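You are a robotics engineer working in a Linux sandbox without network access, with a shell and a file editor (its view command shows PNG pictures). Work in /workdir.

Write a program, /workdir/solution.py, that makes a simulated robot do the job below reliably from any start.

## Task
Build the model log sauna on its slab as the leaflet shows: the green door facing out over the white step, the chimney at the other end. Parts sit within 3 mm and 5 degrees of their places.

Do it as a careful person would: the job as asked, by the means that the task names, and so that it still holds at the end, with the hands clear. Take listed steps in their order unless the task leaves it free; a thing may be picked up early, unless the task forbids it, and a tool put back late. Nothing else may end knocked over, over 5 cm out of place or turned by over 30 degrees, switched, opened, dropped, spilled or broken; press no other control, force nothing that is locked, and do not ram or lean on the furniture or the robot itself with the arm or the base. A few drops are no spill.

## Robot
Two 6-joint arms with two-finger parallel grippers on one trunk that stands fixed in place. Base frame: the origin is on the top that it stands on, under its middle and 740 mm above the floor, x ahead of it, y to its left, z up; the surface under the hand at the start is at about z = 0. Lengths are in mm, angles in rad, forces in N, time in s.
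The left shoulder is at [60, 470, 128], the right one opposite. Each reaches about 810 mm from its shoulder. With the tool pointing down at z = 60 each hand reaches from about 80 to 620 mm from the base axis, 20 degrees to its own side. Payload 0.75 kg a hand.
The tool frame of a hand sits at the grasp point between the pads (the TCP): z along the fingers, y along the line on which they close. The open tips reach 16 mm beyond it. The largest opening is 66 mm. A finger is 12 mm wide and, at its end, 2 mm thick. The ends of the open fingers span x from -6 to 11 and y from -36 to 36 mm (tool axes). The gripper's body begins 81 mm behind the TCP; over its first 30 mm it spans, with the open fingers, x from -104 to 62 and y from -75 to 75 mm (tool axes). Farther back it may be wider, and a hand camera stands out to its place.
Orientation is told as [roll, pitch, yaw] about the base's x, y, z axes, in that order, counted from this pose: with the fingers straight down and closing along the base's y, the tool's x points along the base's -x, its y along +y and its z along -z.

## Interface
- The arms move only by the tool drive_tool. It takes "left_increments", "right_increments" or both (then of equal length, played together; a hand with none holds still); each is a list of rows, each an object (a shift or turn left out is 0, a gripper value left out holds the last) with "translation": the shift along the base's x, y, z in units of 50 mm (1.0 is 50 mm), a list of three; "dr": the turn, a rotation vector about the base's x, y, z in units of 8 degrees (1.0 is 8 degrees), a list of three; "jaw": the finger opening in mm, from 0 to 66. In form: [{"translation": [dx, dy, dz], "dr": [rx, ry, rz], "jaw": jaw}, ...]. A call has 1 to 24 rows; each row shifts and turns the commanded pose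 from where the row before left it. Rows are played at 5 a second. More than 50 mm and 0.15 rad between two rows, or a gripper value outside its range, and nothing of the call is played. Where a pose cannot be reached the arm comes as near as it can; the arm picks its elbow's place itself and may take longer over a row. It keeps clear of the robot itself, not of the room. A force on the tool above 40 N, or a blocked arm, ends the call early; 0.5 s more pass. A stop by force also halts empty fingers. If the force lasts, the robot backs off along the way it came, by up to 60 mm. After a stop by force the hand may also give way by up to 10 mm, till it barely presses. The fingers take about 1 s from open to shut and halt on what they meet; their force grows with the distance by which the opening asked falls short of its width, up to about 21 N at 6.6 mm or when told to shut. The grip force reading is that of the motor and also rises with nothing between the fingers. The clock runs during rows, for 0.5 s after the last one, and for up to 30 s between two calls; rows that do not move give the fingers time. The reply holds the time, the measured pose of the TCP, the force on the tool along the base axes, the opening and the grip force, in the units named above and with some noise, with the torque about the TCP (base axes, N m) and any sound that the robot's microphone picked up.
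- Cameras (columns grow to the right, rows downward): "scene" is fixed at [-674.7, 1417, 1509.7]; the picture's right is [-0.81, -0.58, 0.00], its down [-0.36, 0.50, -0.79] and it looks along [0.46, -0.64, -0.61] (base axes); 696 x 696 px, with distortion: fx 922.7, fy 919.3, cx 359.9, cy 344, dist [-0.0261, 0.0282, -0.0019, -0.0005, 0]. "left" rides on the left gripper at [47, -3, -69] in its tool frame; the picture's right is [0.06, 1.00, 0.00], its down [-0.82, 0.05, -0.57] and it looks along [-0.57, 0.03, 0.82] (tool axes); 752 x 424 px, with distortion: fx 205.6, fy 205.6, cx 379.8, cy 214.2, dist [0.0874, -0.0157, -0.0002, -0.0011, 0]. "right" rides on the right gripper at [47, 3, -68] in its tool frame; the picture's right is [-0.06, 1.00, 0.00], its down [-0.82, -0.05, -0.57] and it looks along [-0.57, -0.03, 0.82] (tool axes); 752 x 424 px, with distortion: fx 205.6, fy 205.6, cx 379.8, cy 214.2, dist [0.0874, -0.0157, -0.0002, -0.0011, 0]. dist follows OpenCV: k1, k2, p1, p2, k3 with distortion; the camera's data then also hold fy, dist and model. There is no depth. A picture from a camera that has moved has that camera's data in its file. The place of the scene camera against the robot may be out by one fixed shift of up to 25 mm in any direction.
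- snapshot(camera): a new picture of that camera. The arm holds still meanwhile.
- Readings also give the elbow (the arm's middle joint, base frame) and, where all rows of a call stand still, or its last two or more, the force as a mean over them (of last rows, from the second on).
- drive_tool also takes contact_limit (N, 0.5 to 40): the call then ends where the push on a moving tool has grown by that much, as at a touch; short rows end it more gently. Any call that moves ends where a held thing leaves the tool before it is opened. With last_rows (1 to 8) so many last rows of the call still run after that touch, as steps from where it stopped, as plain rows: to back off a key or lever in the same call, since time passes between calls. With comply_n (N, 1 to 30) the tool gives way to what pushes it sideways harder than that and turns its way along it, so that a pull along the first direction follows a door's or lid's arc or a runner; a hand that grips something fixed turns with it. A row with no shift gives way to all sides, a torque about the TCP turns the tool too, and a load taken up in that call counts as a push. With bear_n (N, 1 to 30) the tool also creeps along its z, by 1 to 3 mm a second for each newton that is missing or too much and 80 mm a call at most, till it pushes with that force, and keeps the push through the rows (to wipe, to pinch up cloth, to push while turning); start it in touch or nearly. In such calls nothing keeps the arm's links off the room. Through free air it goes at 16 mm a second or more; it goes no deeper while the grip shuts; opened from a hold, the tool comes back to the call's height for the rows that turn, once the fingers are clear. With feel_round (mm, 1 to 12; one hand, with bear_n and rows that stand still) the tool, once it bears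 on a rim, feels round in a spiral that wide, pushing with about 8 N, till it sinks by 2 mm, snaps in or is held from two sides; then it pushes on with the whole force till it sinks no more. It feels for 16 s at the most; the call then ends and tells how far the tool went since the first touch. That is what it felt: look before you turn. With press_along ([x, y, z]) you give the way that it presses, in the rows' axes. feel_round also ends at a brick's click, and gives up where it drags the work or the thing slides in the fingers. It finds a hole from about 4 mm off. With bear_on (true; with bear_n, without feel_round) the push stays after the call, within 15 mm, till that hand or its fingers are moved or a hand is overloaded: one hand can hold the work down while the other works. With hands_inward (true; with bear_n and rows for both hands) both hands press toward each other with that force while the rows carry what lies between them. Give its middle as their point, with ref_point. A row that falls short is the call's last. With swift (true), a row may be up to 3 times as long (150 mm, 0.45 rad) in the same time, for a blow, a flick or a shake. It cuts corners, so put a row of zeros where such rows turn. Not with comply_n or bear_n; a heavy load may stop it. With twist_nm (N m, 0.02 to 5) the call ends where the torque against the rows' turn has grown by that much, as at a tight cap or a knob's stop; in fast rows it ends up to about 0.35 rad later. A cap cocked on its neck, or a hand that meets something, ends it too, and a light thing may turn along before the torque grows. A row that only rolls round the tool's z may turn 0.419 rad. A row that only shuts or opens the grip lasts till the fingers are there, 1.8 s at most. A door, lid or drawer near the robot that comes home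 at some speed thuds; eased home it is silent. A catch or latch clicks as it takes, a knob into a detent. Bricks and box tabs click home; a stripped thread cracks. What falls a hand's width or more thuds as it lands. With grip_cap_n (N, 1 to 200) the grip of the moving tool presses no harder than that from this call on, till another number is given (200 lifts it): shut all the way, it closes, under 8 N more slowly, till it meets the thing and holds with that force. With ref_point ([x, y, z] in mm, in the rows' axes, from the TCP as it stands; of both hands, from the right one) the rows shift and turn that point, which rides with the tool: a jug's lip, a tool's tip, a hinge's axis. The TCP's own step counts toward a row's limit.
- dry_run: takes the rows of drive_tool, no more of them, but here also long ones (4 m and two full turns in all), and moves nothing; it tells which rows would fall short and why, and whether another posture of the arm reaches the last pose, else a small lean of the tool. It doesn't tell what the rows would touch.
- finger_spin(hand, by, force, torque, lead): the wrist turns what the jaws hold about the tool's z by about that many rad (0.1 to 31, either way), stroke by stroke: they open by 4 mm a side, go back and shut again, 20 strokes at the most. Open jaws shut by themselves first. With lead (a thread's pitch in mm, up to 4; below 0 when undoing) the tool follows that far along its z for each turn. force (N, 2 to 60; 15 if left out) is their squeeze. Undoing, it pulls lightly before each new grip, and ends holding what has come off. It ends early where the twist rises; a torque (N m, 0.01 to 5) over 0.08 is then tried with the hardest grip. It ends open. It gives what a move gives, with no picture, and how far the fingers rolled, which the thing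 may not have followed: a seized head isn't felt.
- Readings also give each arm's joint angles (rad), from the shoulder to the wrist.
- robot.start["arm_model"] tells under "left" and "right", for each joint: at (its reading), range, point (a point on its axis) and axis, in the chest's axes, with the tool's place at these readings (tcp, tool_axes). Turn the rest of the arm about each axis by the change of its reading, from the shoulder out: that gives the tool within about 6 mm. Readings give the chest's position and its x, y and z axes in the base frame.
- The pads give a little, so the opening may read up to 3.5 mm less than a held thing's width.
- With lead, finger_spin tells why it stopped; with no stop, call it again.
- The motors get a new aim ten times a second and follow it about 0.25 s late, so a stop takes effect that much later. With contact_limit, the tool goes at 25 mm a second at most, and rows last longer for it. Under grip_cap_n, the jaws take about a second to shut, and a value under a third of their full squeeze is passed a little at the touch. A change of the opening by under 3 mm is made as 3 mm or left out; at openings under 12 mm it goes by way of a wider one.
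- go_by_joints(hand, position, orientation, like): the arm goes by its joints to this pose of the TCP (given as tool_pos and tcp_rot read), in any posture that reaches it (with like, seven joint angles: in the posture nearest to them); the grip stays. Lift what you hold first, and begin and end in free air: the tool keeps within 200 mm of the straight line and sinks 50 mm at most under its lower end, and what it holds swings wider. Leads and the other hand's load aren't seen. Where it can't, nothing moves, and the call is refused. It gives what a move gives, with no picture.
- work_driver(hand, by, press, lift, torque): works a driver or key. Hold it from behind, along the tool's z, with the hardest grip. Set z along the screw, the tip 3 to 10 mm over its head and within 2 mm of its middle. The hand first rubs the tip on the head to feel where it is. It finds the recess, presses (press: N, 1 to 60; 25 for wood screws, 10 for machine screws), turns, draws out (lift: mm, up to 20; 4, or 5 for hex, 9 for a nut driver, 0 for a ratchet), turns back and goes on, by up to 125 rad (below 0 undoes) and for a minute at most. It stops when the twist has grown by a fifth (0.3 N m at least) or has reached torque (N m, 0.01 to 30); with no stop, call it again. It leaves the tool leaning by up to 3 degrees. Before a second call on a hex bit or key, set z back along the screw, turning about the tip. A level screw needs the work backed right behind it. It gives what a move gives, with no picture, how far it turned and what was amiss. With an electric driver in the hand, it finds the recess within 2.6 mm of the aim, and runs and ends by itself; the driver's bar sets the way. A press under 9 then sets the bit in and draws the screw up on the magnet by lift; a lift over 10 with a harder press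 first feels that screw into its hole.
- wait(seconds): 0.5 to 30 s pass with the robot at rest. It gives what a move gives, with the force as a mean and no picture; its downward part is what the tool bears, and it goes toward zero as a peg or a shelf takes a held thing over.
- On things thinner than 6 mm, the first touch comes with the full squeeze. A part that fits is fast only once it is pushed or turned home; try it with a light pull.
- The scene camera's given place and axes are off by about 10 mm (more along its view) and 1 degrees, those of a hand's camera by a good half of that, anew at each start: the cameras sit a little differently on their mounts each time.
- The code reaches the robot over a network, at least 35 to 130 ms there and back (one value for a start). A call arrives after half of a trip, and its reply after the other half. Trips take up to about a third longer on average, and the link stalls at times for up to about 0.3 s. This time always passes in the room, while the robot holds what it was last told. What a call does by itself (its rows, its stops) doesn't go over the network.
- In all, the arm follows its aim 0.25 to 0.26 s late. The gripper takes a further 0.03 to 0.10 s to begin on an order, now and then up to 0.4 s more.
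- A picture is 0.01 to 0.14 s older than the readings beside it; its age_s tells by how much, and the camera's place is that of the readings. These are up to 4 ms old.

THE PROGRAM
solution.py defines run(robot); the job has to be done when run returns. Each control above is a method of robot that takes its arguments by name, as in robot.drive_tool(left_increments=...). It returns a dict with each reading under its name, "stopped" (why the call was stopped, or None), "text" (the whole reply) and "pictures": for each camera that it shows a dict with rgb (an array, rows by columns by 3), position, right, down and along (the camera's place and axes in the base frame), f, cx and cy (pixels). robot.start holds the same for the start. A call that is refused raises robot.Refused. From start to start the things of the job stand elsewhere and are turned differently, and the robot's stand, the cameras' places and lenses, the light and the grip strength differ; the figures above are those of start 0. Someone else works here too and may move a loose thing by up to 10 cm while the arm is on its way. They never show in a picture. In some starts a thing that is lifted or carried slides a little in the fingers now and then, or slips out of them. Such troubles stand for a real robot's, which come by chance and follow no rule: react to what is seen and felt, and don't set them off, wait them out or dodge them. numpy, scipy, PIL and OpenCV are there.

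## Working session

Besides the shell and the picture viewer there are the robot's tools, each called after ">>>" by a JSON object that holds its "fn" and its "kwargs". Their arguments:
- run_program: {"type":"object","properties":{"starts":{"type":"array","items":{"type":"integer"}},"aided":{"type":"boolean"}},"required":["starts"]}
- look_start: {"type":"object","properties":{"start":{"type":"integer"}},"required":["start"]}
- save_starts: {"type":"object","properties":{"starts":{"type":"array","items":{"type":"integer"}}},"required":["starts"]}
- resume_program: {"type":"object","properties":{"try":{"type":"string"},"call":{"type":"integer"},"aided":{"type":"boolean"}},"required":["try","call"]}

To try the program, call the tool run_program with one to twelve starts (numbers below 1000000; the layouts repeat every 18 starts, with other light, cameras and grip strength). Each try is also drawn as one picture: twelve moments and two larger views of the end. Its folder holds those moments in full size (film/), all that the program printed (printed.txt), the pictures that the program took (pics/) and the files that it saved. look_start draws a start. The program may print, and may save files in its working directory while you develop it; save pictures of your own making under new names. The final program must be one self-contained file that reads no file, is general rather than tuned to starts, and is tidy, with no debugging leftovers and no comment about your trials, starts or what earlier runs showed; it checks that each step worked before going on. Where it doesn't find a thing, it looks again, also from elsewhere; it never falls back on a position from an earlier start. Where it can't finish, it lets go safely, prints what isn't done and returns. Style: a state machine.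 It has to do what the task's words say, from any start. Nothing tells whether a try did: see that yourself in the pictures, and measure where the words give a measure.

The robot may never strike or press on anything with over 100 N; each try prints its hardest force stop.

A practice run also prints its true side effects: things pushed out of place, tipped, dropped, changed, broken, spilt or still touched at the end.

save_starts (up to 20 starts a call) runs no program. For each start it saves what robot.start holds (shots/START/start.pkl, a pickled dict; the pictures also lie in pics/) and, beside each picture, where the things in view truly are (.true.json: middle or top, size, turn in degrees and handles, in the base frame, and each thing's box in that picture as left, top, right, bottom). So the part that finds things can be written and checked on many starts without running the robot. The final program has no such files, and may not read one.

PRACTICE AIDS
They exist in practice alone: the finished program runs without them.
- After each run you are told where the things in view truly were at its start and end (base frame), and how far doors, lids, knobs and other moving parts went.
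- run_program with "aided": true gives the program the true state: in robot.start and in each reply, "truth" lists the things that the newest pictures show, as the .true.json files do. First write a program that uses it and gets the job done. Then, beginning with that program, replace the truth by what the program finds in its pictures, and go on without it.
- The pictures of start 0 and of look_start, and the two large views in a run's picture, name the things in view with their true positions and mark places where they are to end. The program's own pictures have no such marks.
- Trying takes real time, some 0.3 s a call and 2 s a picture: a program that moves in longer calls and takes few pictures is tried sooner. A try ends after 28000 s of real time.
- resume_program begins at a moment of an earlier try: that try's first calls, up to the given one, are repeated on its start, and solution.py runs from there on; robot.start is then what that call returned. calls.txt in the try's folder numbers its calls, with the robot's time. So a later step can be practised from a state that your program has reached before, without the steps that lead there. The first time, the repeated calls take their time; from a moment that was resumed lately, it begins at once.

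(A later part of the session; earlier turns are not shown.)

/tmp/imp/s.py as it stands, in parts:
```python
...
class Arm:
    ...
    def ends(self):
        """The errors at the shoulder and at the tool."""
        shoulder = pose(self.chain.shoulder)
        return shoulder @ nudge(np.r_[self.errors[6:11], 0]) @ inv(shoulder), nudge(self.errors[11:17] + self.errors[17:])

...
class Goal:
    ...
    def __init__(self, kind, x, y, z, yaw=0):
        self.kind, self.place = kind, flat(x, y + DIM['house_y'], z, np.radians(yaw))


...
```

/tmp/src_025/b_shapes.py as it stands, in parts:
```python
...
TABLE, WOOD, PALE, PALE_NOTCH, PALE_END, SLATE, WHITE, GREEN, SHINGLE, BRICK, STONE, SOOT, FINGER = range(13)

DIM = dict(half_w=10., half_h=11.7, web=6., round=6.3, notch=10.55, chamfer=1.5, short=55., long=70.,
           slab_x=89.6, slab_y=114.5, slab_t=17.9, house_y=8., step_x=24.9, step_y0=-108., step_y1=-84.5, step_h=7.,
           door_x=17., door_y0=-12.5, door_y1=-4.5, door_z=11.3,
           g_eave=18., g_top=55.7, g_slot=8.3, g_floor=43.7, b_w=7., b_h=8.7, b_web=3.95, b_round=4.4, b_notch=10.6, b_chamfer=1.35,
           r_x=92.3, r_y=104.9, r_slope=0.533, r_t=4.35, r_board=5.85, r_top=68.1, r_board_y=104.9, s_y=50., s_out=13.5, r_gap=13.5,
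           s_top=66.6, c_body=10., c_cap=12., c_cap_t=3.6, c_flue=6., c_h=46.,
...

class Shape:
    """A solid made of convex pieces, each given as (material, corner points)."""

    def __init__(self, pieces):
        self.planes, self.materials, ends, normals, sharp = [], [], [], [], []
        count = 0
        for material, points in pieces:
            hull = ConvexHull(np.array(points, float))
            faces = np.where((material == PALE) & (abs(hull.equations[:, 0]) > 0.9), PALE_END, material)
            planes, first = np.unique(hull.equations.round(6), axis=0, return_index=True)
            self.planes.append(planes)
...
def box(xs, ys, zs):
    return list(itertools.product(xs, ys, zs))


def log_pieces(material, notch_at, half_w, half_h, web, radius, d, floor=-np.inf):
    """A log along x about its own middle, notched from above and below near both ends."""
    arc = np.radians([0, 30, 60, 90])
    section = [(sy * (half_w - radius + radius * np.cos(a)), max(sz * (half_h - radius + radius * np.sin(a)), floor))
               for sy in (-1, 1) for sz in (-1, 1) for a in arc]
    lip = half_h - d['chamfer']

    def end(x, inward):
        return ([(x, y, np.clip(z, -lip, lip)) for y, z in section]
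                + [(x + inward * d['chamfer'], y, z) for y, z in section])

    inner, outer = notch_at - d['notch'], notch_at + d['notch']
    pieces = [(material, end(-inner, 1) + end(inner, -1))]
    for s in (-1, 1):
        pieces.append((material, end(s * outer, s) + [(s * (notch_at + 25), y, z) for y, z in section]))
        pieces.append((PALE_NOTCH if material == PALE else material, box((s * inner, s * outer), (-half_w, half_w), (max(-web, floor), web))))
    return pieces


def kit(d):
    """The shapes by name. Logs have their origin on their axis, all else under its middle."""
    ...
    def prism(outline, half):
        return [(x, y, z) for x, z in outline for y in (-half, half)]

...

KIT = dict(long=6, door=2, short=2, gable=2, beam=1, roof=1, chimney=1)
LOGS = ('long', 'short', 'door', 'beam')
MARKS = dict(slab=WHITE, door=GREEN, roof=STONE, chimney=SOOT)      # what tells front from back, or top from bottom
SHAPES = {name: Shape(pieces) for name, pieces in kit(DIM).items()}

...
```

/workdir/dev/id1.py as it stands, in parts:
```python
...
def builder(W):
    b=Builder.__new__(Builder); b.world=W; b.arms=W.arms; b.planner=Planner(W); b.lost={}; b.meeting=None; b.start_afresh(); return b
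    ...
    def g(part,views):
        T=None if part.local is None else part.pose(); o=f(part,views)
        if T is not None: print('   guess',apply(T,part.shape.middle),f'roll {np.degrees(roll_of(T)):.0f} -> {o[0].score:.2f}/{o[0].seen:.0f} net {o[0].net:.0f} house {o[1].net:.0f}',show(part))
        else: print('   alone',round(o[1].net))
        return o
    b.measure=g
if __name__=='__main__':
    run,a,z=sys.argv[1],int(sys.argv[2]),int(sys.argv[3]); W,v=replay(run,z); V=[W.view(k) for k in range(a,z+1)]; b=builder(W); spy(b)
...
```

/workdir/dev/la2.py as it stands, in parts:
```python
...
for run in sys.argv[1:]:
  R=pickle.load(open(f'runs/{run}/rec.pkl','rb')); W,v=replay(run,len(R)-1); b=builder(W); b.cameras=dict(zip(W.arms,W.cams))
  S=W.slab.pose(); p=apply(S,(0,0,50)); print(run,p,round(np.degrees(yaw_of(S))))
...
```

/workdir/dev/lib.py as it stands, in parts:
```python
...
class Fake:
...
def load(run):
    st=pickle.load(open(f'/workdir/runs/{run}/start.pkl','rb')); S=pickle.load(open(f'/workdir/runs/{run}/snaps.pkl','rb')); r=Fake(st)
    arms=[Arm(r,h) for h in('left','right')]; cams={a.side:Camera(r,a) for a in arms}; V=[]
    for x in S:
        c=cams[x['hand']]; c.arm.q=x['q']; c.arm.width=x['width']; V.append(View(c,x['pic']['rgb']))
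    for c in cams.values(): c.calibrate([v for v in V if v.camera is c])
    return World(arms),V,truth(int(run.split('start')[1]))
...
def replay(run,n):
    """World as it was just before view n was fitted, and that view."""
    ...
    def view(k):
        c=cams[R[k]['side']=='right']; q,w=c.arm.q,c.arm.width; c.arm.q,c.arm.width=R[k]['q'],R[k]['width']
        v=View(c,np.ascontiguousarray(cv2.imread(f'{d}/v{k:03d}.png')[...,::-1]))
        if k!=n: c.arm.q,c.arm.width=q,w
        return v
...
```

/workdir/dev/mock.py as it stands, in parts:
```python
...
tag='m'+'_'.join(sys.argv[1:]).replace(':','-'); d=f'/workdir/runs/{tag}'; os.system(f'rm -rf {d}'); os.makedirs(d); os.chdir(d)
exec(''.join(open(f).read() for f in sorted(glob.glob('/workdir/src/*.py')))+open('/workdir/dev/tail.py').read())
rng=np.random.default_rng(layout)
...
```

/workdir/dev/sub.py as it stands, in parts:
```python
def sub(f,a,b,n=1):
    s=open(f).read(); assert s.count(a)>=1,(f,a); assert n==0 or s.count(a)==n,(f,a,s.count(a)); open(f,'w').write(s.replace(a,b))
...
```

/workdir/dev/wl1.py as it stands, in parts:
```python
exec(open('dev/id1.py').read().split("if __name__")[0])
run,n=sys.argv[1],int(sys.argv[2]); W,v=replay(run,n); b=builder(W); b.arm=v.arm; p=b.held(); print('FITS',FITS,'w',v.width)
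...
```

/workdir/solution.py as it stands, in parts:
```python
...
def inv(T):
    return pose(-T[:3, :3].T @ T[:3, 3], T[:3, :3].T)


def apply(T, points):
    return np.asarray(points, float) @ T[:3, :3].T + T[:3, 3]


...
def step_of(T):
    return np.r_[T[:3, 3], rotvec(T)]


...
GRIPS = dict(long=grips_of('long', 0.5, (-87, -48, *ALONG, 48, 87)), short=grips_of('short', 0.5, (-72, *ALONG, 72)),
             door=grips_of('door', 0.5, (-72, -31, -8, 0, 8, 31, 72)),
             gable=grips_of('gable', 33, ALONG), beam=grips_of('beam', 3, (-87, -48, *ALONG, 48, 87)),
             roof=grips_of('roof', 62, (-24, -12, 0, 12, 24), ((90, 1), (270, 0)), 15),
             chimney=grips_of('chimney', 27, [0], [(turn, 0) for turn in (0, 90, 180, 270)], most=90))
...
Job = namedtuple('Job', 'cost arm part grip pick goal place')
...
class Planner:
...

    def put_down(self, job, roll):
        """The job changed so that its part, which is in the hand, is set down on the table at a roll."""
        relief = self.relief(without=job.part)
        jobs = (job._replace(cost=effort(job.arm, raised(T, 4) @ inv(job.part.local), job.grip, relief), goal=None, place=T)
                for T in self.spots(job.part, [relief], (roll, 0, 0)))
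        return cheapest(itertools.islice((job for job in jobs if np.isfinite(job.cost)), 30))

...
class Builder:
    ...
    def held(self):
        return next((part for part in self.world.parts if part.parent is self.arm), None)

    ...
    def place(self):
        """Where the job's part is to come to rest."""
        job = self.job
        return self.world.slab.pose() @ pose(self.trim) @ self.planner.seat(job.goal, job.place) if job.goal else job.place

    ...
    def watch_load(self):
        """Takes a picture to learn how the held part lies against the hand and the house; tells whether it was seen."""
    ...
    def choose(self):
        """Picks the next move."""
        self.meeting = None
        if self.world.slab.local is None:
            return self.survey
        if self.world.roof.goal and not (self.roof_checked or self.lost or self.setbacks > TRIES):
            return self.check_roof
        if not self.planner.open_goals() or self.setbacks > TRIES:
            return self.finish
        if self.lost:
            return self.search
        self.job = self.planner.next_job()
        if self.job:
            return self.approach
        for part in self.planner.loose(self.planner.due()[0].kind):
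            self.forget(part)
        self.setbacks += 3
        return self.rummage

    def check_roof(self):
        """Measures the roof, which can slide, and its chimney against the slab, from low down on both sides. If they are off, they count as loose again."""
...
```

```bash
cd /workdir; cat src/c_edges.py src/d_kin.py; sed -n 60,230p src/f_world.py
```

```text
# ---------------------------------------------------------------- outlines in pictures

# Each material's brightness, red-to-green and green-to-blue ratio, as logarithms.
COLOURS = np.array([(4.85, .18, .29), (4.4, .38, .33), (5.2, .12, .25), (5.06, .12, .25), (4.7, .12, .25), (4.4, -.06, -.14), (5.4, 0, -.02),
                    (4.4, -.55, .3), (4.65, 0, -.02), (4.1, .6, .15), (5.1, 0, 0), (4.1, 0, 0), (3.4, .03, .05)])
TO_COLOUR = np.array([(1 / 3, 1 / 3, 1 / 3), (1, -1, 0), (0, 1, -1)])
SHADING = np.diag([.6, .04, .06]) ** 2 + np.outer([0, .045, .075], [0, .045, .075])
BLACK_LEVEL = 12.


class Lens:
    def __init__(self, picture):
        self.focal, self.centre = np.array([picture['f'], picture['fy']]), np.array([picture['cx'], picture['cy']])
        self.dist, self.size = np.array(picture['dist'], float), np.array(picture['rgb'].shape[1::-1])
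        matrix = np.array([[self.focal[0], 0, self.centre[0]], [0, self.focal[1], self.centre[1]], [0, 0, 1]])
        grid = np.stack(np.meshgrid(*[np.arange(1.5, n, 4) for n in self.size]), -1)
        until = (cv2.TERM_CRITERIA_COUNT, 50, 0)
        plane = cv2.undistortPointsIter(grid.reshape(-1, 1, 2), matrix, self.dist, None, None, until).reshape(grid.shape)
        self.rays = np.dstack([plane, np.ones(grid.shape[:2])])
        self.widest = (plane ** 2).sum(-1).max()

    def project(self, points):
        """Pixels of points in the camera's frame; far off the picture for those it cannot see."""
        x, y = np.moveaxis(points[..., :2] / np.maximum(points[..., 2:], 1e-6), -1, 0)
        k1, k2, p1, p2, k3 = self.dist
        r2 = x * x + y * y
        gain = 1 + r2 * (k1 + r2 * (k2 + r2 * k3))
        bent = np.stack([x * gain + 2 * p1 * x * y + p2 * (r2 + 2 * x * x), y * gain + p1 * (r2 + 2 * y * y) + 2 * p2 * x * y], -1)
        return np.where((r2 < self.widest)[..., None], bent * self.focal + self.centre, -1e4)


def sample(image, pixels, border=0):
    """The image's values at any pixels, and the border value outside it."""
    listed = pixels.reshape(-1, 2).astype(np.float32)
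    padded = np.resize(listed, (len(listed) // 512 + 1, 512, 2))
    values = cv2.remap(image, padded, None, cv2.INTER_LINEAR, borderValue=(border,) * 4)
    return values.reshape(-1, *image.shape[2:])[:len(listed)].reshape(pixels.shape[:-1] + image.shape[2:])


def cast(scene, rays):
    """First hit of each ray among the (shape, pose in the camera's frame) of a scene."""
    depth, material = np.full(len(rays), np.inf), np.full(len(rays), TABLE)
    normal, index = np.zeros((len(rays), 3)), np.full(len(rays), -1)
    for k, (shape, T) in enumerate(scene):
        d, m, n = shape.cast(inv(T)[:3, 3], rays @ T[:3, :3])
        hit = d < depth
        depth[hit], material[hit], normal[hit], index[hit] = d[hit], m[hit], n[hit] @ T[:3, :3].T, k
    return depth, material, normal, index


class Outline:
    """Points on the visible edges of some members of a scene, and the materials on both sides."""

    def __init__(self, lens, clear, scene, members, spacing=5.):
        columns = []
        for k in members:
            shape, T = scene[k]
            a, b = shape.points[shape.ends.T]
            facing = np.einsum('efk,ek->ef', shape.normals, inv(T)[:3, 3] - a) > 0
            edges = np.flatnonzero((facing[:, 0] != facing[:, 1]) | (facing[:, 0] & shape.sharp))
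            length = np.linalg.norm(b - a, axis=1)[edges]
            counts = np.where(length > 2.4, np.ceil(length / 1.2), 0).astype(int)
            edge = np.repeat(edges, counts)
            share = np.concatenate([np.zeros(0)] + [(np.arange(n) + 0.5) / n for n in counts])
            local = a[edge] + share[:, None] * (b - a)[edge]
            columns.append((np.full(len(edge), k), edge, share, local, apply(T, local), unit(b - a)[edge] @ T[:3, :3].T))
        self.member, self.edge, self.share, self.local, self.point, self.along = map(np.concatenate, zip(*columns))
        self.pixel = lens.project(self.point)
        self.tangent = (lens.project(self.point + 0.05 * self.along) - self.pixel) / 0.05
        stride = 1.2 * np.linalg.norm(self.tangent, axis=1)
        seen = (self.pixel > 0).all(1) & (self.pixel < lens.size - 1).all(1) & (stride > 0.15) & (stride < 100)
        travelled = np.cumsum(np.where(seen, stride, 0)) // spacing
        self.keep(seen & (np.diff(travelled, prepend=-1) > 0))
        self.keep(sample(clear, self.pixel) > 0.99)
        self.tangent = unit(self.tangent)
        self.normal = self.tangent[:, ::-1] * (1, -1)
        across = unit(np.cross(self.point, self.along))
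        rate = ((lens.project(self.point + 0.05 * across) - self.pixel) * self.normal).sum(1) / 0.05
        rate = np.where(abs(rate) > 1e-3, rate, 1e-3)[:, None]
        self.across, self.sight = across / rate, across * rate
        sides = [cast(scene, self.point + s * 0.04 * self.across) for s in (-1, 1)]
        depth, self.material, normal, index = (np.stack(pair, 1) for pair in zip(*sides))
        distance = np.linalg.norm(self.point, axis=1)
        behind = (depth.clip(0, 9) - 1) * distance[:, None]
        near = np.minimum(behind[:, 0], behind[:, 1])
        self.step = abs(behind[:, 0] - behind[:, 1]) > 3
        stuff = np.where(self.material == PALE_NOTCH, PALE, self.material)
        differ = self.step | (stuff[:, 0] != stuff[:, 1]) | ((normal[:, 0] * normal[:, 1]).sum(1) < 0.65)
        own = ((index == self.member[:, None]) & (behind < 9)).any(1)
        self.keep((near > -1.5) & own & differ)

    def keep(self, chosen):
        vars(self).update({name: column[chosen] for name, column in vars(self).items()})

    def responses(self, image, clear, reach):
        """Edge strength along each point's normal, in steps of one pixel: as a change from one material to the other, and of brightness alone."""
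        offsets = np.arange(-reach - 3, reach + 4)
        line = self.pixel[:, None] + offsets[:, None] * self.normal[:, None]
        profile = sum(sample(image, line + t * self.tangent[:, None], 100) for t in (-1.5, 0, 1.5)) / 3
        slope = profile[:, 2:] - profile[:, :-2]
        level = (profile[:, 2:] + profile[:, :-2]) / 2
        faint = (self.material[:, 0] == self.material[:, 1]) | (np.isin(self.material.max(1), (PALE, PALE_NOTCH)) & (self.material.min(1) == TABLE))
        change = np.where(faint[:, None], 0, COLOURS[self.material[:, 1]] - COLOURS[self.material[:, 0]])
        axis = change @ np.linalg.inv(SHADING)
        axes = np.stack([axis / ((axis * change).sum(1, keepdims=True) + 1e-9), np.outer(np.where(faint, 2.5, 1.4), (1, 0, 0))]) @ TO_COLOUR
        strength = np.einsum('nkc,anc->ank', slope / level, axes)
        strength[1] = abs(strength[1]) * (faint | (self.material != GREEN).all(1))[:, None]
        free = sample(clear, line) > 0.99
        return slope, level, axes, faint, np.where(free[:, 2:] & free[:, :-2], strength, 0)

    def match(self, image, clear, reach):
        """Finds each point's edge within its reach (pixels): sets its miss, its weight and its plane of sight."""
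        reach = np.broadcast_to(reach, len(self.point))[:, None]
        widest = int(np.ceil(reach.max(initial=1)))
        slope, level, axes, faint, strengths = self.responses(image, clear, widest)
        strength = strengths.max(0)
        offsets, rows = np.arange(-widest, widest + 1), np.arange(len(strength))
        inner = strength[:, 2:-2]
        peaks = inner.clip(0, 1) * (inner >= strength[:, 1:-3]) * (inner >= strength[:, 3:-1]) * (abs(offsets) <= reach + 0.5)
        best = (peaks * np.exp(-0.5 * (offsets / (0.8 * reach)) ** 2)).argmax(1)
        window = slope[rows[:, None], best[:, None] + np.arange(5)] / level[rows, best + 2][:, None]
        fine = np.einsum('nkc,nc->nk', window, axes[strengths[:, rows, best + 2].argmax(0), rows])
        fine *= np.sign(fine[:, 2:3])
        top = fine[:, 1:4].argmax(1) + 1
        left, middle, right = (fine[rows, top + k] for k in (-1, 0, 1))
        vertex = (0.5 * (left - right) / np.minimum(left - 2 * middle + right, -1e-6)).clip(-0.7, 0.7)
        self.offset = offsets[best] + top - 2 + vertex
        self.worth = np.where(faint, 0.3, 1)
        self.weight = ((peaks[rows, best] - 0.1) / 0.2).clip(0, 1) * self.worth
        sight = unit(np.cross(self.point + self.offset[:, None] * self.across, self.along))
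        self.sight = sight / (sight * self.across).sum(1, keepdims=True)
        self.miss = (self.sight * self.point).sum(1)

    def slopes(self):
        """How each point's miss changes as its thing steps along and about the camera's axes."""
        return np.c_[self.sight, np.cross(self.point, self.sight)]


# ---------------------------------------------------------------- arm kinematics

JOINTS = [0, 1, 3, 4, 5, 6]
DOWN = np.diag([-1., 1., -1., 1.])


class Chain:
    """Kinematics of one arm, taken from the robot's own description of it."""

    def __init__(self, start, side):
        model = start['arm_model'][side]
        chest = pose(start['chest position'])
        axes, points = unit(np.array(model['axis'])[JOINTS]), apply(chest, np.array(model['point'])[JOINTS])
        self.limits = np.array(model['range'])[JOINTS]
        T, zero_axes, zero_points = np.eye(4), [], []
        for axis, point, angle in zip(axes, points, np.array(model['at'])[JOINTS]):
            zero_axes.append(T[:3, :3] @ axis)
            zero_points.append(apply(T, point))
            T = T @ pose(point) @ pose(turn=-angle * axis) @ pose(-point)
        self.sign = np.round(np.sum(zero_axes, axis=1))
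        self.shoulder = zero_points[1].round()
        self.upper = (zero_points[2] - self.shoulder) * (1, 0, 1)
        self.fore = np.linalg.norm(zero_points[4] - zero_points[2])
        self.hand = np.linalg.norm(apply(chest, model['tcp']) - points[4])

    def frames(self, q):
        """The frame of each joint and, last, of the tool."""
        T, frames = np.eye(4), []
        offsets = [self.shoulder, (0, 0, 0), self.upper, (0, 0, self.fore), (0, 0, 0), (0, 0, 0)]
        for offset, axis, angle in zip(offsets, np.eye(3)[[2, 1, 1, 2, 1, 2]], q * self.sign):
            T = T @ pose(offset, axis * angle)
            frames.append(T)
        return frames + [T @ pose((0, 0, self.hand))]

    def tool(self, q):
        return self.frames(q)[-1]

    def jacobian(self, q):
        """The tool's step, in its own frame, for a turn of each joint."""
        *joints, tool = self.frames(q)
        return np.array([adjoint(inv(tool) @ T)[:, 3 + k] * s for T, k, s in zip(joints, (2, 1, 1, 2, 1, 2), self.sign)]).T

    def slack(self, T):
        """How far the wrist could still be stretched out at this tool pose."""
        return np.linalg.norm(self.upper) + self.fore - np.linalg.norm(T[:3, 3] - self.hand * T[:3, 2] - self.shoulder)

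    def solve(self, T):
        """Joint angles, elbow up, that reach the pose or come nearest to it."""
        wrist = T[:3, 3] - self.hand * T[:3, 2] - self.shoulder
        upper, far = np.linalg.norm(self.upper), np.linalg.norm(wrist)
        heading, lean = np.arctan2(wrist[1], wrist[0]), np.arctan2(np.hypot(*wrist[:2]), wrist[2])
        first = lean - np.arccos(np.clip((far ** 2 + upper ** 2 - self.fore ** 2) / (2 * far * upper), -1, 1))
        second = lean + np.arccos(np.clip((far ** 2 - upper ** 2 + self.fore ** 2) / (2 * far * self.fore), -1, 1))
        M = (pose(turn=(0, 0, heading)) @ pose(turn=(0, second, 0)))[:3, :3].T @ T[:3, :3]
        shoulder = first - np.arctan2(self.upper[0], self.upper[2])
        return self.sign * [heading, shoulder, second - shoulder, np.arctan2(M[1, 2], M[0, 2]),
                            np.arccos(np.clip(M[2, 2], -1, 1)), np.arctan2(M[2, 1], -M[2, 0])]


def read_tool(reply, side):
    return pose(reply[side + '_tool_pos'], Rotation.from_euler('xyz', reply[side + '_tcp_rot']).as_matrix()) @ DOWN


class View:
    """A picture with the state of the arm that took it."""

    def __init__(self, camera, rgb):
        self.camera, self.arm, self.lens = camera, camera.arm, camera.lens
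        self.rgb, self.q, self.width = rgb, camera.arm.q, camera.arm.width

    def image(self):
        return self.rgb.astype(np.float32) + BLACK_LEVEL

    def clear(self):
        return self.camera.clear(self.width)

    def pose(self):
        return self.arm.tool(self.q) @ self.camera.mount

    def sight(self, points):
        return self.camera.sight(self.arm.tool(self.q), self.width, points)


class Body:
    """A thing. Its pose is kept against its parent: the table (None), the slab or an arm."""

    def __init__(self, kind):
        self.parent = self.local = self.goal = None
        self.become(kind)

    def become(self, kind):
        self.kind, self.shape = kind, SHAPES[kind]
        return self

    def pose(self):
        if isinstance(self.parent, Arm):
            return self.parent.tool() @ self.local
        return self.parent.pose() @ self.local if self.parent else self.local

    def roll(self):
        return roll_of(self.pose()) if self.kind in LOGS else 0

    def stance(self):
        """The pose by which the thing is gripped: a log counts as upright, however far it has rolled."""
        return rolled(self.pose(), -self.roll())

    def points(self):
        return apply(self.pose(), self.shape.wires)


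class Tally:
    """Edge points found and expected: those that fix a thing along x, along y and in turn, those of its mark, and all."""

    def __init__(self, sums):
        shares = sums[:, 0] / (sums[:, 1] + 1e-9)
        unmarked = ramp(sums[3, 1], 6, 14) * ramp(shares[3], 0.25, 0.08)
        self.sums, self.score, self.mark = sums, (shares[:3].min() + shares[4]) / 2 - 0.35 * unmarked, shares[3]
        self.found, self.seen = sums[4]
        self.net = 2 * self.found - self.seen


class World:
    """The poses of all things and the errors of both arms, with their joint covariance."""

    def __init__(self, arms):
        self.arms = arms
        self.slab, self.leaflet, self.probe = Body('slab'), Body('leaflet'), Body('long')
        self.parts = [Body(kind) for kind, count in KIT.items() for _ in range(count)]
        self.roof, self.chimney = self.parts[-2:]
        owners = arms + [self.slab, self.leaflet, self.probe] + self.parts
        ends = np.cumsum([0] + [len(owner.errors) if owner in arms else 6 for owner in owners])
        self.rows = {owner: np.arange(a, b) for owner, a, b in zip(owners, ends, ends[1:])}
        self.cov = np.zeros((ends[-1], ends[-1]))
        for arm in arms:
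            self.doubt(self.rows[arm][:-6], ARM_SPREAD)

    def known(self):
        return [body for body in [self.slab, self.leaflet, self.probe] + self.parts if body.local is not None]

    def scene(self, without=None):
        return [(body.shape, body.pose()) for body in self.known() if body is not without]

    def doubt(self, rows, deviations):
        self.cov[rows], self.cov[:, rows] = 0, 0
        self.cov[rows, rows] = deviations ** 2

    def put(self, body, local, deviations, parent=None):
        body.parent, body.local = parent, local
        self.doubt(self.rows[body], deviations)

    def loosen(self, body, deviations):
        """Allows for a move of the thing, by so much along and about its parent's axes."""
        J = adjoint(inv(body.local)) * deviations
        self.cov[np.ix_(self.rows[body], self.rows[body])] += J @ J.T

    def state(self):
        return [arm.errors for arm in self.arms], [(body, body.local) for body in self.known()], self.cov.copy()

    def restore(self, state, step=None):
        """Goes back to a state, and on from there by a step."""
        step = np.zeros(len(self.cov)) if step is None else step
        for arm, errors in zip(self.arms, state[0]):
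            arm.errors = errors + step[self.rows[arm]]
        for body, local in state[1]:
            body.local = local @ nudge(step[self.rows[body]])
        self.cov = state[2].copy()

    def trace(self, view, members):
        """The members' outline in a view, and the function that gives its slopes against the whole state."""
        eye = inv(view.pose())
        bodies = self.known()
        poses = [eye @ body.pose() for body in bodies]
        outline = Outline(view.lens, view.clear(), [(body.shape, T) for body, T in zip(bodies, poses)], [bodies.index(m) for m in members])
        outline.body = np.array(bodies, object)[outline.member]
        by_arm = adjoint(inv(view.camera.mount)) @ view.arm.sensitivity(view.q)

        def slopes():
            J, in_camera = np.zeros((len(outline.point), len(self.cov))), outline.slopes()
            for body in members:
                own = np.flatnonzero(outline.body == body)
                J[np.ix_(own, self.rows[body])] = in_camera[own] @ adjoint(eye @ body.pose())
                if body.parent is self.slab:
                    J[np.ix_(own, self.rows[self.slab])] = in_camera[own] @ adjoint(eye @ self.slab.pose())
                if body.parent is not view.arm:
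                    J[np.ix_(own, self.rows[view.arm])] = -in_camera[own] @ by_arm
            return J
        return outline, slopes

    def fit(self, view, members, widest=30.):
        """Updates all that is known from the members' edges in a view. Gives a tally for each of them."""
        view.arm.errors = np.r_[view.arm.errors[:-6], np.zeros(6)]
        self.doubt(self.rows[view.arm][-6:], VIEW_SPREAD)
        before, image, step = self.state(), view.image(), np.zeros(len(self.cov))
        share, rounds_left = 1., 2
        while rounds_left:
            outline, slopes = self.trace(view, members)
            J = slopes()
            reach = (share * np.minimum(2.5 * np.sqrt(((J @ self.cov) * J).sum(1).clip(0)), widest)).clip(2.5)
            outline.match(image, view.clear(), reach)
            J, scale = slopes(), np.maximum(0.7, reach / 3)
            weight = outline.weight / (scale ** 2 + outline.miss ** 2) / 6
            H = J.T @ (J * weight[:, None])
            after = np.linalg.solve(np.eye(len(H)) + self.cov @ H, self.cov)
            step = after @ (H @ step - J.T @ (weight * outline.miss))
            self.restore(before, step)
            share, rounds_left = share * 0.65, rounds_left - (reach.max(initial=0) < 3)
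        self.cov = (after + after.T) / 2
        self.outline = outline
        counts = np.c_[outline.weight * (abs(outline.miss) < 2), outline.worth]
        tallies = {}
        for body in members:
            own, marked = outline.body == body, (outline.material == MARKS.get(body.kind)).sum(1) == 1
            tallies[body] = Tally(np.c_[J[:, self.rows[body][[0, 1, 5]]] ** 2, own & marked, own].T @ counts)
        return tallies

    def check(self, view, members, needed=FITS, widest=30.):
        """Like fit, but learns nothing from members that do not fit; they are left out and returned."""
        state, strays = self.state(), []
        while members:
            tallies = self.fit(view, members, widest)
            worst = min(members, key=lambda body: tallies[body].score if tallies[body].seen > 15 else 1)
            if tallies[worst].seen <= 15 or tallies[worst].score >= needed:
                break
            self.restore(state)
            strays.append(worst)
            members = [body for body in members if body is not worst]
        return strays
```

```bash
cd /workdir; export OMP_NUM_THREADS=1 OPENBLAS_NUM_THREADS=1; cp src/b_shapes.py /tmp/b_old.py; python - <<'E'
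import re
exec(open('dev/sub.py').read())
s=open(sh).read()
a=s.index("DIM = dict("); b=s.index("\n\nclass Shape")
s=s[:a].rstrip('\n')+"""
LONG, SHORT = 70., 55.                                 # from the middle of a long and of a short log to its notches
HOUSE_Y = 8.                                           # how far the house stands behind the slab's middle
Timber = namedtuple('Timber', 'material half_width half_height half_web radius half_notch chamfer')
LOG, BEAM = Timber(WOOD, 10., 11.7, 6., 6.3, 10.55, 1.5), Timber(PALE, 7., 8.7, 3.95, 4.4, 10.6, 1.35)
"""+s[b:]
a=s.index("def log_pieces("); b=s.index("KIT = dict(")
s=s[:a]+'''def prism(outline, half_depth):
    return [(x, y, z) for x, z in outline for y in (-half_depth, half_depth)]


def log_pieces(timber, notch_at, floor=-np.inf):
    """A log along x about its own middle, notched from above and below near both ends."""
    material, width, height, web, radius, notch, chamfer = timber
    section = [(sy * (width - radius + radius * np.cos(a)), max(sz * (height - radius + radius * np.sin(a)), floor))
               for sy in (-1, 1) for sz in (-1, 1) for a in np.radians([0, 30, 60, 90])]
    inner, outer, lip = notch_at - notch, notch_at + notch, height - chamfer

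    def end(x, inward):
        return [(x, y, np.clip(z, -lip, lip)) for y, z in section] + [(x + inward * chamfer, y, z) for y, z in section]

    pieces = [(material, end(-inner, 1) + end(inner, -1))]
    for s in (-1, 1):
        pieces.append((material, end(s * outer, s) + [(s * (notch_at + 25), y, z) for y, z in section]))
        pieces.append((PALE_NOTCH if material == PALE else material, box((s * inner, s * outer), (-width, width), (max(-web, floor), web))))
    return pieces


def slab_pieces():
    """The slab with its step and the two half logs that are fixed to it."""
    pieces = [(SLATE, box((-89.6, 89.6), (-114.5, 114.5), (0, 17.9))), (WHITE, box((-24.9, 24.9), (-108, -84.5), (17.9, 24.9)))]
    return pieces + [(material, np.array(points) + (0, HOUSE_Y + s * LONG, 18))
                     for s in (-1, 1) for material, points in log_pieces(LOG, SHORT, floor=-1)]


def gable_pieces():
    """A gable, notched from below like a short log and slotted at the top for the beam."""
    foot, inner, outer = LOG.half_height - LOG.half_web, SHORT - LOG.half_notch, SHORT + LOG.half_notch
    end, eave, top, slot, slot_floor = 80, 18, 55.7, 8.3, 43.7
    outlines = [[(-inner, 0), (inner, 0), (inner, foot), (-inner, foot)], [(-slot, foot), (slot, foot), (slot, slot_floor), (-slot, slot_floor)]]
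    for s in (-1, 1):
        outlines += [[(s * outer, 0), (s * end, 0), (s * end, foot), (s * outer, foot)],
                     [(s * slot, foot), (s * end, foot), (s * end, eave), (s * slot, top)]]
    return [(WOOD, prism(outline, LOG.half_width)) for outline in outlines]


def roof_pieces():
    """The ridge board, the two slopes and the chimney's socket."""
    width, length, slope, thickness, socket = 92.3, 104.9, 0.533, 4.35, (36.5, 63.5)
    tilt = thickness * slope
    peak = (width - tilt) * slope
    pieces = [(SHINGLE, box((-5.85, 5.85), ys, (width * slope, 68.1))) for ys in ((-length, socket[0]), (socket[1], length))]
    pieces += [(SHINGLE, prism([(0, peak), (0, peak + thickness + tilt * slope), (s * width, thickness), (s * (width - tilt), 0)], length))
               for s in (-1, 1)]
    return pieces + [(SHINGLE, box((-13.5, 13.5), socket, (48, 66.5))), (STONE, box((-13.5, 13.5), socket, (66.5, 66.6)))]


# Logs have their origin on their axis, all else under its middle.
PIECES = dict(slab=slab_pieces(), long=log_pieces(LOG, LONG), short=log_pieces(LOG, SHORT),
              door=log_pieces(LOG, SHORT) + [(GREEN, box((-17, 17), (-12.5, -4.5), (-11.3, 11.3)))],
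              gable=gable_pieces(), beam=log_pieces(BEAM, LONG), roof=roof_pieces(),
              chimney=[(material, box((-half, half), (-half, half), zs))
                       for material, half, zs in ((BRICK, 10, (0, 42.4)), (SHINGLE, 12, (42.4, 46)), (SOOT, 6, (46, 46.1)))],
              leaflet=[(WHITE, prism([(0, 0), (2, 0), (170, 295), (172, 295)], 210)), (WHITE, box((1, 190), (-210, 210), (0, 2)))])
'''+s[b:]
s=s.replace("for name, pieces in kit(DIM).items()}","for name, pieces in PIECES.items()}")
open(sh,'w').write(s)
sub(h,"DIM['house_y']","HOUSE_Y")
sub(w,"        self.outline = outline\n","")
import glob
fs=sorted(glob.glob('src/*.py'))
for f in fs:
    t=open(f).read().strip('\n')+'\n'
    open(f,'w').write(t+('\n\n' if f!=fs[-1] else ''))
E
grep -n "DIM\|\bLOG\b" src/*.py | cut -c1-140
python - <<'E'
import numpy as np
A={};B={}
exec(open('src/a_head.py').read()+open('/tmp/b_old.py').read(),A); exec(open('src/a_head.py').read()+open('src/b_shapes.py').read(),B)
for k in A['SHAPES']:
    a,b=A['SHAPES'][k],B['SHAPES'][k]
    print(k,abs(a.points-b.points).max(),len(a.ends),len(b.ends),{tuple(sorted(e)) for e in a.ends}=={tuple(sorted(e)) for e in b.ends},a.wires.shape==b.wires.shape and abs(a.wires-b.wires).max(),all(np.allclose(p,q) and (m==n).all() for p,q,m,n in zip(a.planes,b.planes,a.materials,b.materials)), a.sharp.sum()==b.sharp.sum())
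E
cat src/*.py > solution.py; python -m pyflakes solution.py 2>&1 | head; cd /tmp/imp && cp /workdir/solution.py s.py && python -c "import s; print('ok')"; cd /workdir; awk 'length>160' solution.py | wc -l; cat src/g_find.py | sed -n 28,230p
```

```text
src/b_shapes.py:7:LOG, BEAM = Timber(WOOD, 10., 11.7, 6., 6.3, 10.55, 1.5), Timber(PALE, 7., 8.7, 3.95, 4.4, 10.6, 1.35)
src/b_shapes.py:91:                     for s in (-1, 1) for material, points in log_pieces(LOG, SHORT, floor=-1)]
src/b_shapes.py:96:    foot, inner, outer = LOG.half_height - LOG.half_web, SHORT - LOG.half_notch, SHORT + LOG.half_notch
src/b_shapes.py:102:    return [(WOOD, prism(outline, LOG.half_width)) for outline in outlines]
src/b_shapes.py:117:PIECES = dict(slab=slab_pieces(), long=log_pieces(LOG, LONG), short=log_pieces(LOG, SHORT),
src/b_shapes.py:118:              door=log_pieces(LOG, SHORT) + [(GREEN, box((-17, 17), (-12.5, -4.5), (-11.3, 11.3)))],
slab 0.0 308 308 True 0.0 True True
long 0.0 224 224 True 0.0 True True
short 0.0 224 224 True 0.0 True True
door 0.0 236 236 True 0.0 True True
gable 0.0 72 72 True 0.0 True True
roof 0.0 72 72 True 0.0 True True
chimney 0.0 36 36 True 0.0 True True
leaflet 0.0 24 24 True 0.0 True True
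beam 0.0 224 224 True 0.0 True True
python3.13: No module named pyflakes
ok
0

def tinted(view, tint, scene):
    """For each pixel: how much it shows a tint, judged against the table's colour; whether that can be judged;
    whether the scene has something there; whether that is of the tint; and how far away it is."""
    eye, rays = view.pose(), view.lens.rays
    depth, material, _, _ = cast([(shape, inv(eye) @ T) for shape, T in scene], rays.reshape(-1, 3))
    layers = np.stack([np.isfinite(depth), np.isin(material, TINTS[tint].materials), depth.clip(0, 5000)], -1)
    layers = cv2.resize(layers.reshape(rays.shape).astype(np.float32), tuple(view.lens.size))
    covered, explained, depth = layers[..., 0] > 0.1, layers[..., 1] > 0.1, layers[..., 2]
    rays = rays @ eye[:3, :3].T
    table = on_table(eye[:3, 3] - rays * eye[2, 3] / np.minimum(rays[..., 2:], -1e-3)) & (view.clear() > covered)[1::4, 1::4]
    if table.sum() < 200:
        return 0 * depth, 0 * depth, covered, explained, depth
    colour = np.log(cv2.GaussianBlur(view.image(), (0, 0), 0.8)) @ TO_COLOUR.T.astype(np.float32)
    light, red, yellow = np.moveaxis(colour - np.median(colour[1::4, 1::4][table], 0), -1, 0)
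    red = red - 0.55 * yellow
    if tint == 'pale':
        lit = ramp(light, -0.5, -0.25) * view.clear() * ~covered + 1e-4
        ground = cv2.GaussianBlur(light * lit, (0, 0), 12) / cv2.GaussianBlur(lit, (0, 0), 12)
        value = ramp(light - ground, 0, 0.15) * ramp(abs(red), 0.1, 0.05) * ramp(yellow, -0.25, -0.18)
    else:
        grey, brick = ramp(yellow, -0.1, -0.2), ramp(cv2.morphologyEx(red, cv2.MORPH_CLOSE, np.ones((4, 4))), 0.24, 0.36)
        value = dict(grey=grey, brick=np.maximum(brick, 0.6 * grey),
                     wood=np.maximum(ramp(red, 0.04, 0.1), ramp(red, -0.1, -0.2)))[tint]
    return value.astype(np.float32), view.clear(), covered, explained, depth


def tint_map(views, tint, scene):
    """A top view of a tint where the scene leaves the table free; steep and near views count most."""
    height = TINTS[tint].height
    plane, total = np.dstack([GRID, np.full(GRID.shape[:2], height)]), np.zeros(GRID.shape[:2] + (2,))
    for view in views:
        value, judged, covered, _, _ = tinted(view, tint, scene)
        eye, free = view.pose(), judged * ~covered
        points = apply(inv(eye), plane)
        weight = (300 * (eye[2, 3] - height) / (points ** 2).sum(-1)) ** 4
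        total += sample(np.dstack([value * free, free]), view.lens.project(points)) * weight[..., None]
    return (total[..., 0] + 4e-4) / (total[..., 1] + 1e-3) * on_table(GRID)


def stencil(shape, yaw):
    """Weights that give 1 on a map that shows just the shape's footprint, and 0 on an even one."""
    half = (shape.high - shape.low)[:2] / 2
    apart = np.maximum(7, 0.1 * half)
    count = int(np.linalg.norm(half + apart + 5) / CELL)
    cells = np.stack(np.meshgrid(*[np.arange(-count, count + 1) * CELL] * 2, indexing='ij'), -1) @ flat(0, 0, 0, yaw)[:2, :2]
    beyond = abs(cells) - half
    inside = ramp(beyond.max(-1), 0, -CELL)
    rims = [ramp(abs(beyond[..., k] - apart[k]), 5, 2.5) * (beyond[..., 1 - k] < 0) for k in (0, 1)]
    return (inside / inside.sum() - sum(rim / rim.sum() for rim in rims) / 2).astype(np.float32)


def peaks(image, shape, count):
    """The best matches of a shape's footprint on a map, as (response, pose)."""
    yaws = np.radians(np.arange(-90, 90, 5))
    responses = np.array([cv2.filter2D(image.astype(np.float32), -1, stencil(shape, yaw), borderType=cv2.BORDER_CONSTANT) for yaw in yaws])
    best, found = responses.max(0), []
    for _ in range(count):
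        cell = np.unravel_index(best.argmax(), best.shape)
        found.append((best[cell], flat(*GRID[cell], 0, yaws[responses[:, cell[0], cell[1]].argmax()])))
        offset = (GRID - GRID[cell]) @ found[-1][1][:2, :2]
        best[(abs(offset) < np.maximum(0.4 * (shape.high - shape.low)[:2], 20)).all(-1)] = 0
    return [(response, T) for response, T in found if response > 0.25]


def try_pose(world, views, body, T):
    """Puts a thing at a guessed pose and fits it to the views that show it best."""
    world.put(body, T, spread(*GUESSED.get(body.kind, (4, .1, .2, 2.5))))
    best = sorted(views, key=lambda view: -view.sight(body.points()))[:3]
    return Tally(sum(world.fit(view, [body])[body].sums for view in best))


def trials(world, views, kind, T):
    """Tallies, first and last poses of fits that start at a guess and, if that leaves doubt, beside it. Nothing is learnt from them."""
    probe, state = world.probe.become(kind), world.state()
    for start in STARTS:
        tally, fitted = try_pose(world, views, probe, T @ start), probe.local
        probe.local = None
        world.restore(state)
        yield tally, T @ start, fitted
        if tally.score > 0.72 or (start is STARTS[0] and tally.score < 0.35):
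            break


def resting(shape, turn=(0, 0, 0)):
    """The pose in which a shape rests on the table with its middle over the origin."""
    T = pose(turn=turn) @ pose(-shape.middle)
    return raised(T, -apply(T, shape.points)[:, 2].min())


def clash(shape, T, body):
    """Whether a shape at this pose would share its place with a thing."""
    D = inv(body.pose()) @ T
    return max(body.shape.depth(apply(D, shape.middle)), shape.depth(apply(inv(D), body.shape.middle))) > -2


def door_at(world, views, T):
    """The kind, the first and the last pose of a fit which shows that a short log bears a piece of the door."""
    fits = (fit for yaw in (0, np.pi) for fit in trials(world, views, 'door', T @ flat(0, 0, 0, yaw)))
    return next((('door', first, fitted) for tally, first, fitted in fits if tally.score > FITS and tally.mark > 0.6), None)


def find(world, views, missing, needed=FITS):
    """Seeks the missing things, upright on the table, in what the known things leave unexplained. Enters those it finds."""
    for tint, (_, _, kinds) in TINTS.items():
        wanted = [body for body in missing if body.kind in kinds]
        if not wanted:
            continue
        image, guesses = tint_map(views, tint, world.scene()), []
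        for kind in {body.kind for body in wanted}:
            for (response, T), yaw in itertools.product(peaks(image, SHAPES[kind], len(wanted) + 2), np.radians(kinds[kind])):
                guesses += [(2 * tally.score + response + (tally.mark - 0.5) * (kind in MARKS), kind, first, fitted)
                            for tally, first, fitted in trials(world, views, kind, T @ flat(0, 0, 0, yaw) @ resting(SHAPES[kind]))
                            if tally.score > needed and tally.seen > 20]
        for _, kind, first, fitted in sorted(guesses, key=lambda guess: -guess[0]):
            if all(body.local is not None for body in wanted) or any(clash(SHAPES[kind], fitted, other) for other in world.known()):
                continue
            if kind == 'short':
                kind, first, fitted = door_at(world, views, fitted) or (kind, first, fitted)
            body = next((body for body in wanted if body.kind == kind and body.local is None), None)
            if body:
                state = world.state()
                if try_pose(world, views, body, fitted).score < needed:
                    world.restore(state)
                    try_pose(world, views, body, first)


def find_slab(world, views):
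    """Finds the slab in one view and learns both arms' errors from the others. Tells whether each arm's views bear it out."""
    state = world.state()
    for view in views:
        find(world, [view], [world.slab], 0.8)
        if world.slab.local is not None:
            doubtful = [view for view in views if world.check(view, [world.slab], 0.7, 40)]
            doubtful = [view.arm for view in doubtful if world.check(view, [world.slab], 0.7, 40)]
            if all(doubtful.count(arm) <= len(views) / 5 for arm in world.arms):
                return True
            world.slab.local = None
            world.restore(state)
    return False


def clues(world, views, kinds):
    """The points on the table that look most like parts of these kinds and that no known thing explains."""
    found = [peak for kind in kinds for peak in peaks(tint_map(views, TINT_OF[kind], world.scene()), SHAPES[kind], 2)]
    return [apply(T, (0, 0, 12)) for _, T in sorted(found, key=lambda peak: -peak[0])[:3]]


def evidence(views, tint, scene, points):
    """How much the views speak for an unknown thing of a tint at each point, from -1 to 1."""
    total = 0
    for view in views:
        value, judged, _, explained, depth = tinted(view, tint, scene)
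        seen = apply(inv(view.pose()), points)
        pixels = view.lens.project(seen)
        total += sample(np.minimum(2 * value - 1, ~explained) * judged, pixels) * (seen[..., 2] < sample(depth, pixels))
    return total / len(views)


def lookalikes(kind, T):
    """T and the other poses in which a kind of part would fill about the same space."""
    middle = SHAPES[kind].middle
    return [T @ rolled(flat(*middle, yaw), roll) @ pose(-middle)
            for roll in np.radians(ROLLS.get(kind, [0])) for yaw in np.radians(TINTS[TINT_OF[kind]].kinds[kind])]


def settled(shape, field, corner, relief, roll, chance, count=3000):
    """A random search that narrows down on the pose which rests on the relief and covers the most evidence: level at a roll, or else at any tilt."""
    inner = chance.uniform(shape.low, shape.high, (2000, 3))
    inner = inner[shape.depth(inner) > 0][:80] - shape.middle
    odds = field.clip(0).max(2).ravel().astype(float) ** 3 + 1e-9
    places = corner[:2] + VOXEL * np.transpose(np.unravel_index(chance.choice(odds.size, count, p=odds / odds.sum()), field.shape[:2]))
    free = np.array([roll is None, roll is None, 1])
    turns = Rotation.from_rotvec(chance.normal(size=(count, 3)) * 2 * free) * Rotation.from_rotvec((roll or 0, 0, 0))
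    sides = np.array([(np.cos(a), np.sin(a), 0) for a in np.arange(6) * np.pi / 3])
    for scale in np.geomspace(1, 0.05, 22):
        places = places + 15 * scale * chance.normal(size=(count, 2))
        turns = Rotation.from_rotvec(0.3 * scale * chance.normal(size=(count, 3)) * free) * turns
        arms = inner @ turns.inv().as_matrix()
        points = arms + np.c_[places, np.zeros(count)][:, None]
        clear = points[..., 2] - relief.around(points.reshape(-1, 3), 0).reshape(count, -1)
        points[..., 2] -= clear.min(1, keepdims=True) - 1
        wobble = np.where(arms @ sides.T > 0, clear[..., None], np.inf).min(1).max(1) - clear.min(1)
        scores = map_coordinates(field, (points - corner).T / VOXEL, order=1, cval=-1).mean(0) - wobble.clip(4, 30) / 100
        best = scores.argsort()[-count // 10:].repeat(10)
        places, turns = places[best], turns[best]
    T = pose((*places[-1], 0), turns[-1].as_matrix()) @ pose(-shape.middle)
    return scores.max(), raised(T, -relief.room(apply(T, shape.wires), 0))


def tumbled(views, kind, scene, centre):
    """Guesses for a part that has fallen near a point: lying on each of its faces, or leaning on something."""
    shape, chance, corner, found = SHAPES[kind], np.random.default_rng(0), np.r_[centre[:2] - 200, 0], []
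    field = gaussian_filter(evidence(views, TINT_OF[kind], scene, corner + VOXEL * np.moveaxis(np.indices((100, 100, 50)), 0, -1)), 1)
    relief = Relief(scene)
    for roll in FACES.get(kind, [0]) + [None] * 3:
        score, T = settled(shape, field, corner, relief, roll, chance)
        if score > 0 and all(KDTree(apply(other, shape.wires)).query(apply(T, shape.wires))[0].mean() > 5.5 for other in found):
            found.append(T)
    return [guess for T in found for guess in lookalikes(kind, rolled(T, -roll_of(T) * (kind in LOGS)))]
```

```bash
cd /workdir; export OMP_NUM_THREADS=1 OPENBLAS_NUM_THREADS=1; cat > dev/sm1.py <<'E'
exec(open('dev/id1.py').read().split("if __name__")[0])
U=np.r_[1,1,1,57,57,57]
def nearest_grip(p): return min(GRIPS[p.kind],key=lambda g:np.linalg.norm(step_of(p.local@g.pose)*(1,1,1,80,80,80)))
def wl(run,n,grip=None):
    W,v=replay(run,n); b=builder(W); b.arm=v.arm; p=b.held(); g=grip or nearest_grip(p); b.job=Job(0,b.arm,p,g,g.pose,None,None); b.glance=lambda:v
    o=b.watch_load(); print(run,n,'load',o,step_of(inv(p.local@g.pose))*U,v.width); return b
wl('025_start247',94)
R=pickle.load(open('runs/025_start253/rec.pkl','rb')); n=[i for i,r in enumerate(R) if r['call']==413][0]; wl('025_start253',n)
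W,v=replay('025_start247',112); b=builder(W); b.arm=v.arm; p=b.held(); g=nearest_grip(p); j=b.planner.put_down(Job(0,b.arm,p,g,g.pose,None,None),0); print('put_down',j and (j.cost,j.place[:3,3]))
for run in ('025_start242','025_start244','025_start245','025_start249','025_start251','025_start252'):
    R=pickle.load(open(f'runs/{run}/rec.pkl','rb')); ks=[i for i,r in enumerate(R) if r['state']=='check_roof']
    for k in range(0,len(ks),4):
        W,v=replay(run,ks[k+3]); V=[W.view(i) for i in ks[k:k+4]]; b=builder(W); b.refits=0; b.arm=V[0].arm; it=iter([V[:2],V[2:]])
        b.look_around=lambda *a:next(it); b.use=lambda a:None; had=[p for p in (W.roof,W.chimney) if p.goal]; G=[p.goal for p in had]
        b.check_roof(); print(run,[ (apply(p.local,p.shape.middle)-apply(g.place,p.shape.middle))[:2] for p,g in zip(had,G)],'redo' if b.refits else 'ok',b.trim)
E
timeout 200 python dev/sm1.py; python - <<'E'
import ast,builtins
src=open('/workdir/solution.py').read(); t=ast.parse(src)
defined=set(dir(builtins)); used=set()
for n in ast.walk(t):
    if isinstance(n,ast.Name): (used if isinstance(n.ctx,ast.Load) else defined).add(n.id)
    elif isinstance(n,(ast.FunctionDef,ast.ClassDef)): defined.add(n.name)
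    elif isinstance(n,ast.arg): defined.add(n.arg)
    elif isinstance(n,ast.alias): defined.add((n.asname or n.name).split('.')[0])
attrs={n.attr for n in ast.walk(t) if isinstance(n,ast.Attribute) and isinstance(n.ctx,ast.Load)}
print('undefined',used-defined); print('unused',sorted(defined-used-attrs-set(dir(builtins))))
E
grep -n "print\|open(\|pickle\|truth" solution.py
```

```text
025_start247 94 load True [-0.18  0.13  2.28  0.01 -0.37  0.01] 18.7
025_start253 84 load True [ 1.3   8.23  8.49 89.51  0.13  0.03] 22.2
put_down (np.float64(0.017339769683720075), array([220. , 120. ,  11.7]))
025_start242 [array([0.19, 1.37])] ok [0. 0. 0.]
025_start242 [array([-1.22,  1.45]), array([0.19, 0.99])] ok [0. 0. 0.]
025_start244 [array([ 1.18, -0.92])] ok [0. 0. 0.]
025_start244 [array([ 0.89, -1.25]), array([ 0.03, -1.04])] ok [0. 0. 0.]
025_start245 [array([1.41, 0.01])] ok [0. 0. 0.]
025_start245 [array([-0.12,  0.52]), array([1.48, 0.27])] ok [0. 0. 0.]
025_start249 [array([-2.05,  1.24])] redo [ 0.  -0.5  0. ]
025_start251 [array([ 1.34, -0.2 ])] ok [0. 0. 0.]
025_start251 [array([ 1.15, -0.13]), array([-0.55,  0.03])] ok [0. 0. 0.]
025_start252 [array([1.03, 1.47])] redo [ 0.   -0.59  0.  ]
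025_start252 [array([ 0.1 , -0.36])] ok [0. 0. 0.]
025_start252 [array([-0.31,  1.68]), array([1.23, 1.52])] ok [0. 0. 0.]
undefined set()
unused ['_', '__init__']
897:    """Weights that give 1 on a map that shows just the shape's footprint, and 0 on an even one."""
909:    """The best matches of a shape's footprint on a map, as (response, pose)."""
2037:        print('Not placed: ' + ', '.join(missing) if missing else 'The sauna is built.')
```

```bash
cd /workdir; cat src/*.py | cmp - solution.py && echo same; cp solution.py /tmp/final_026.py; tail -5 solution.py
```

```text
same
        print('Not placed: ' + ', '.join(missing) if missing else 'The sauna is built.')


def run(robot):
    Builder(robot).run()
```

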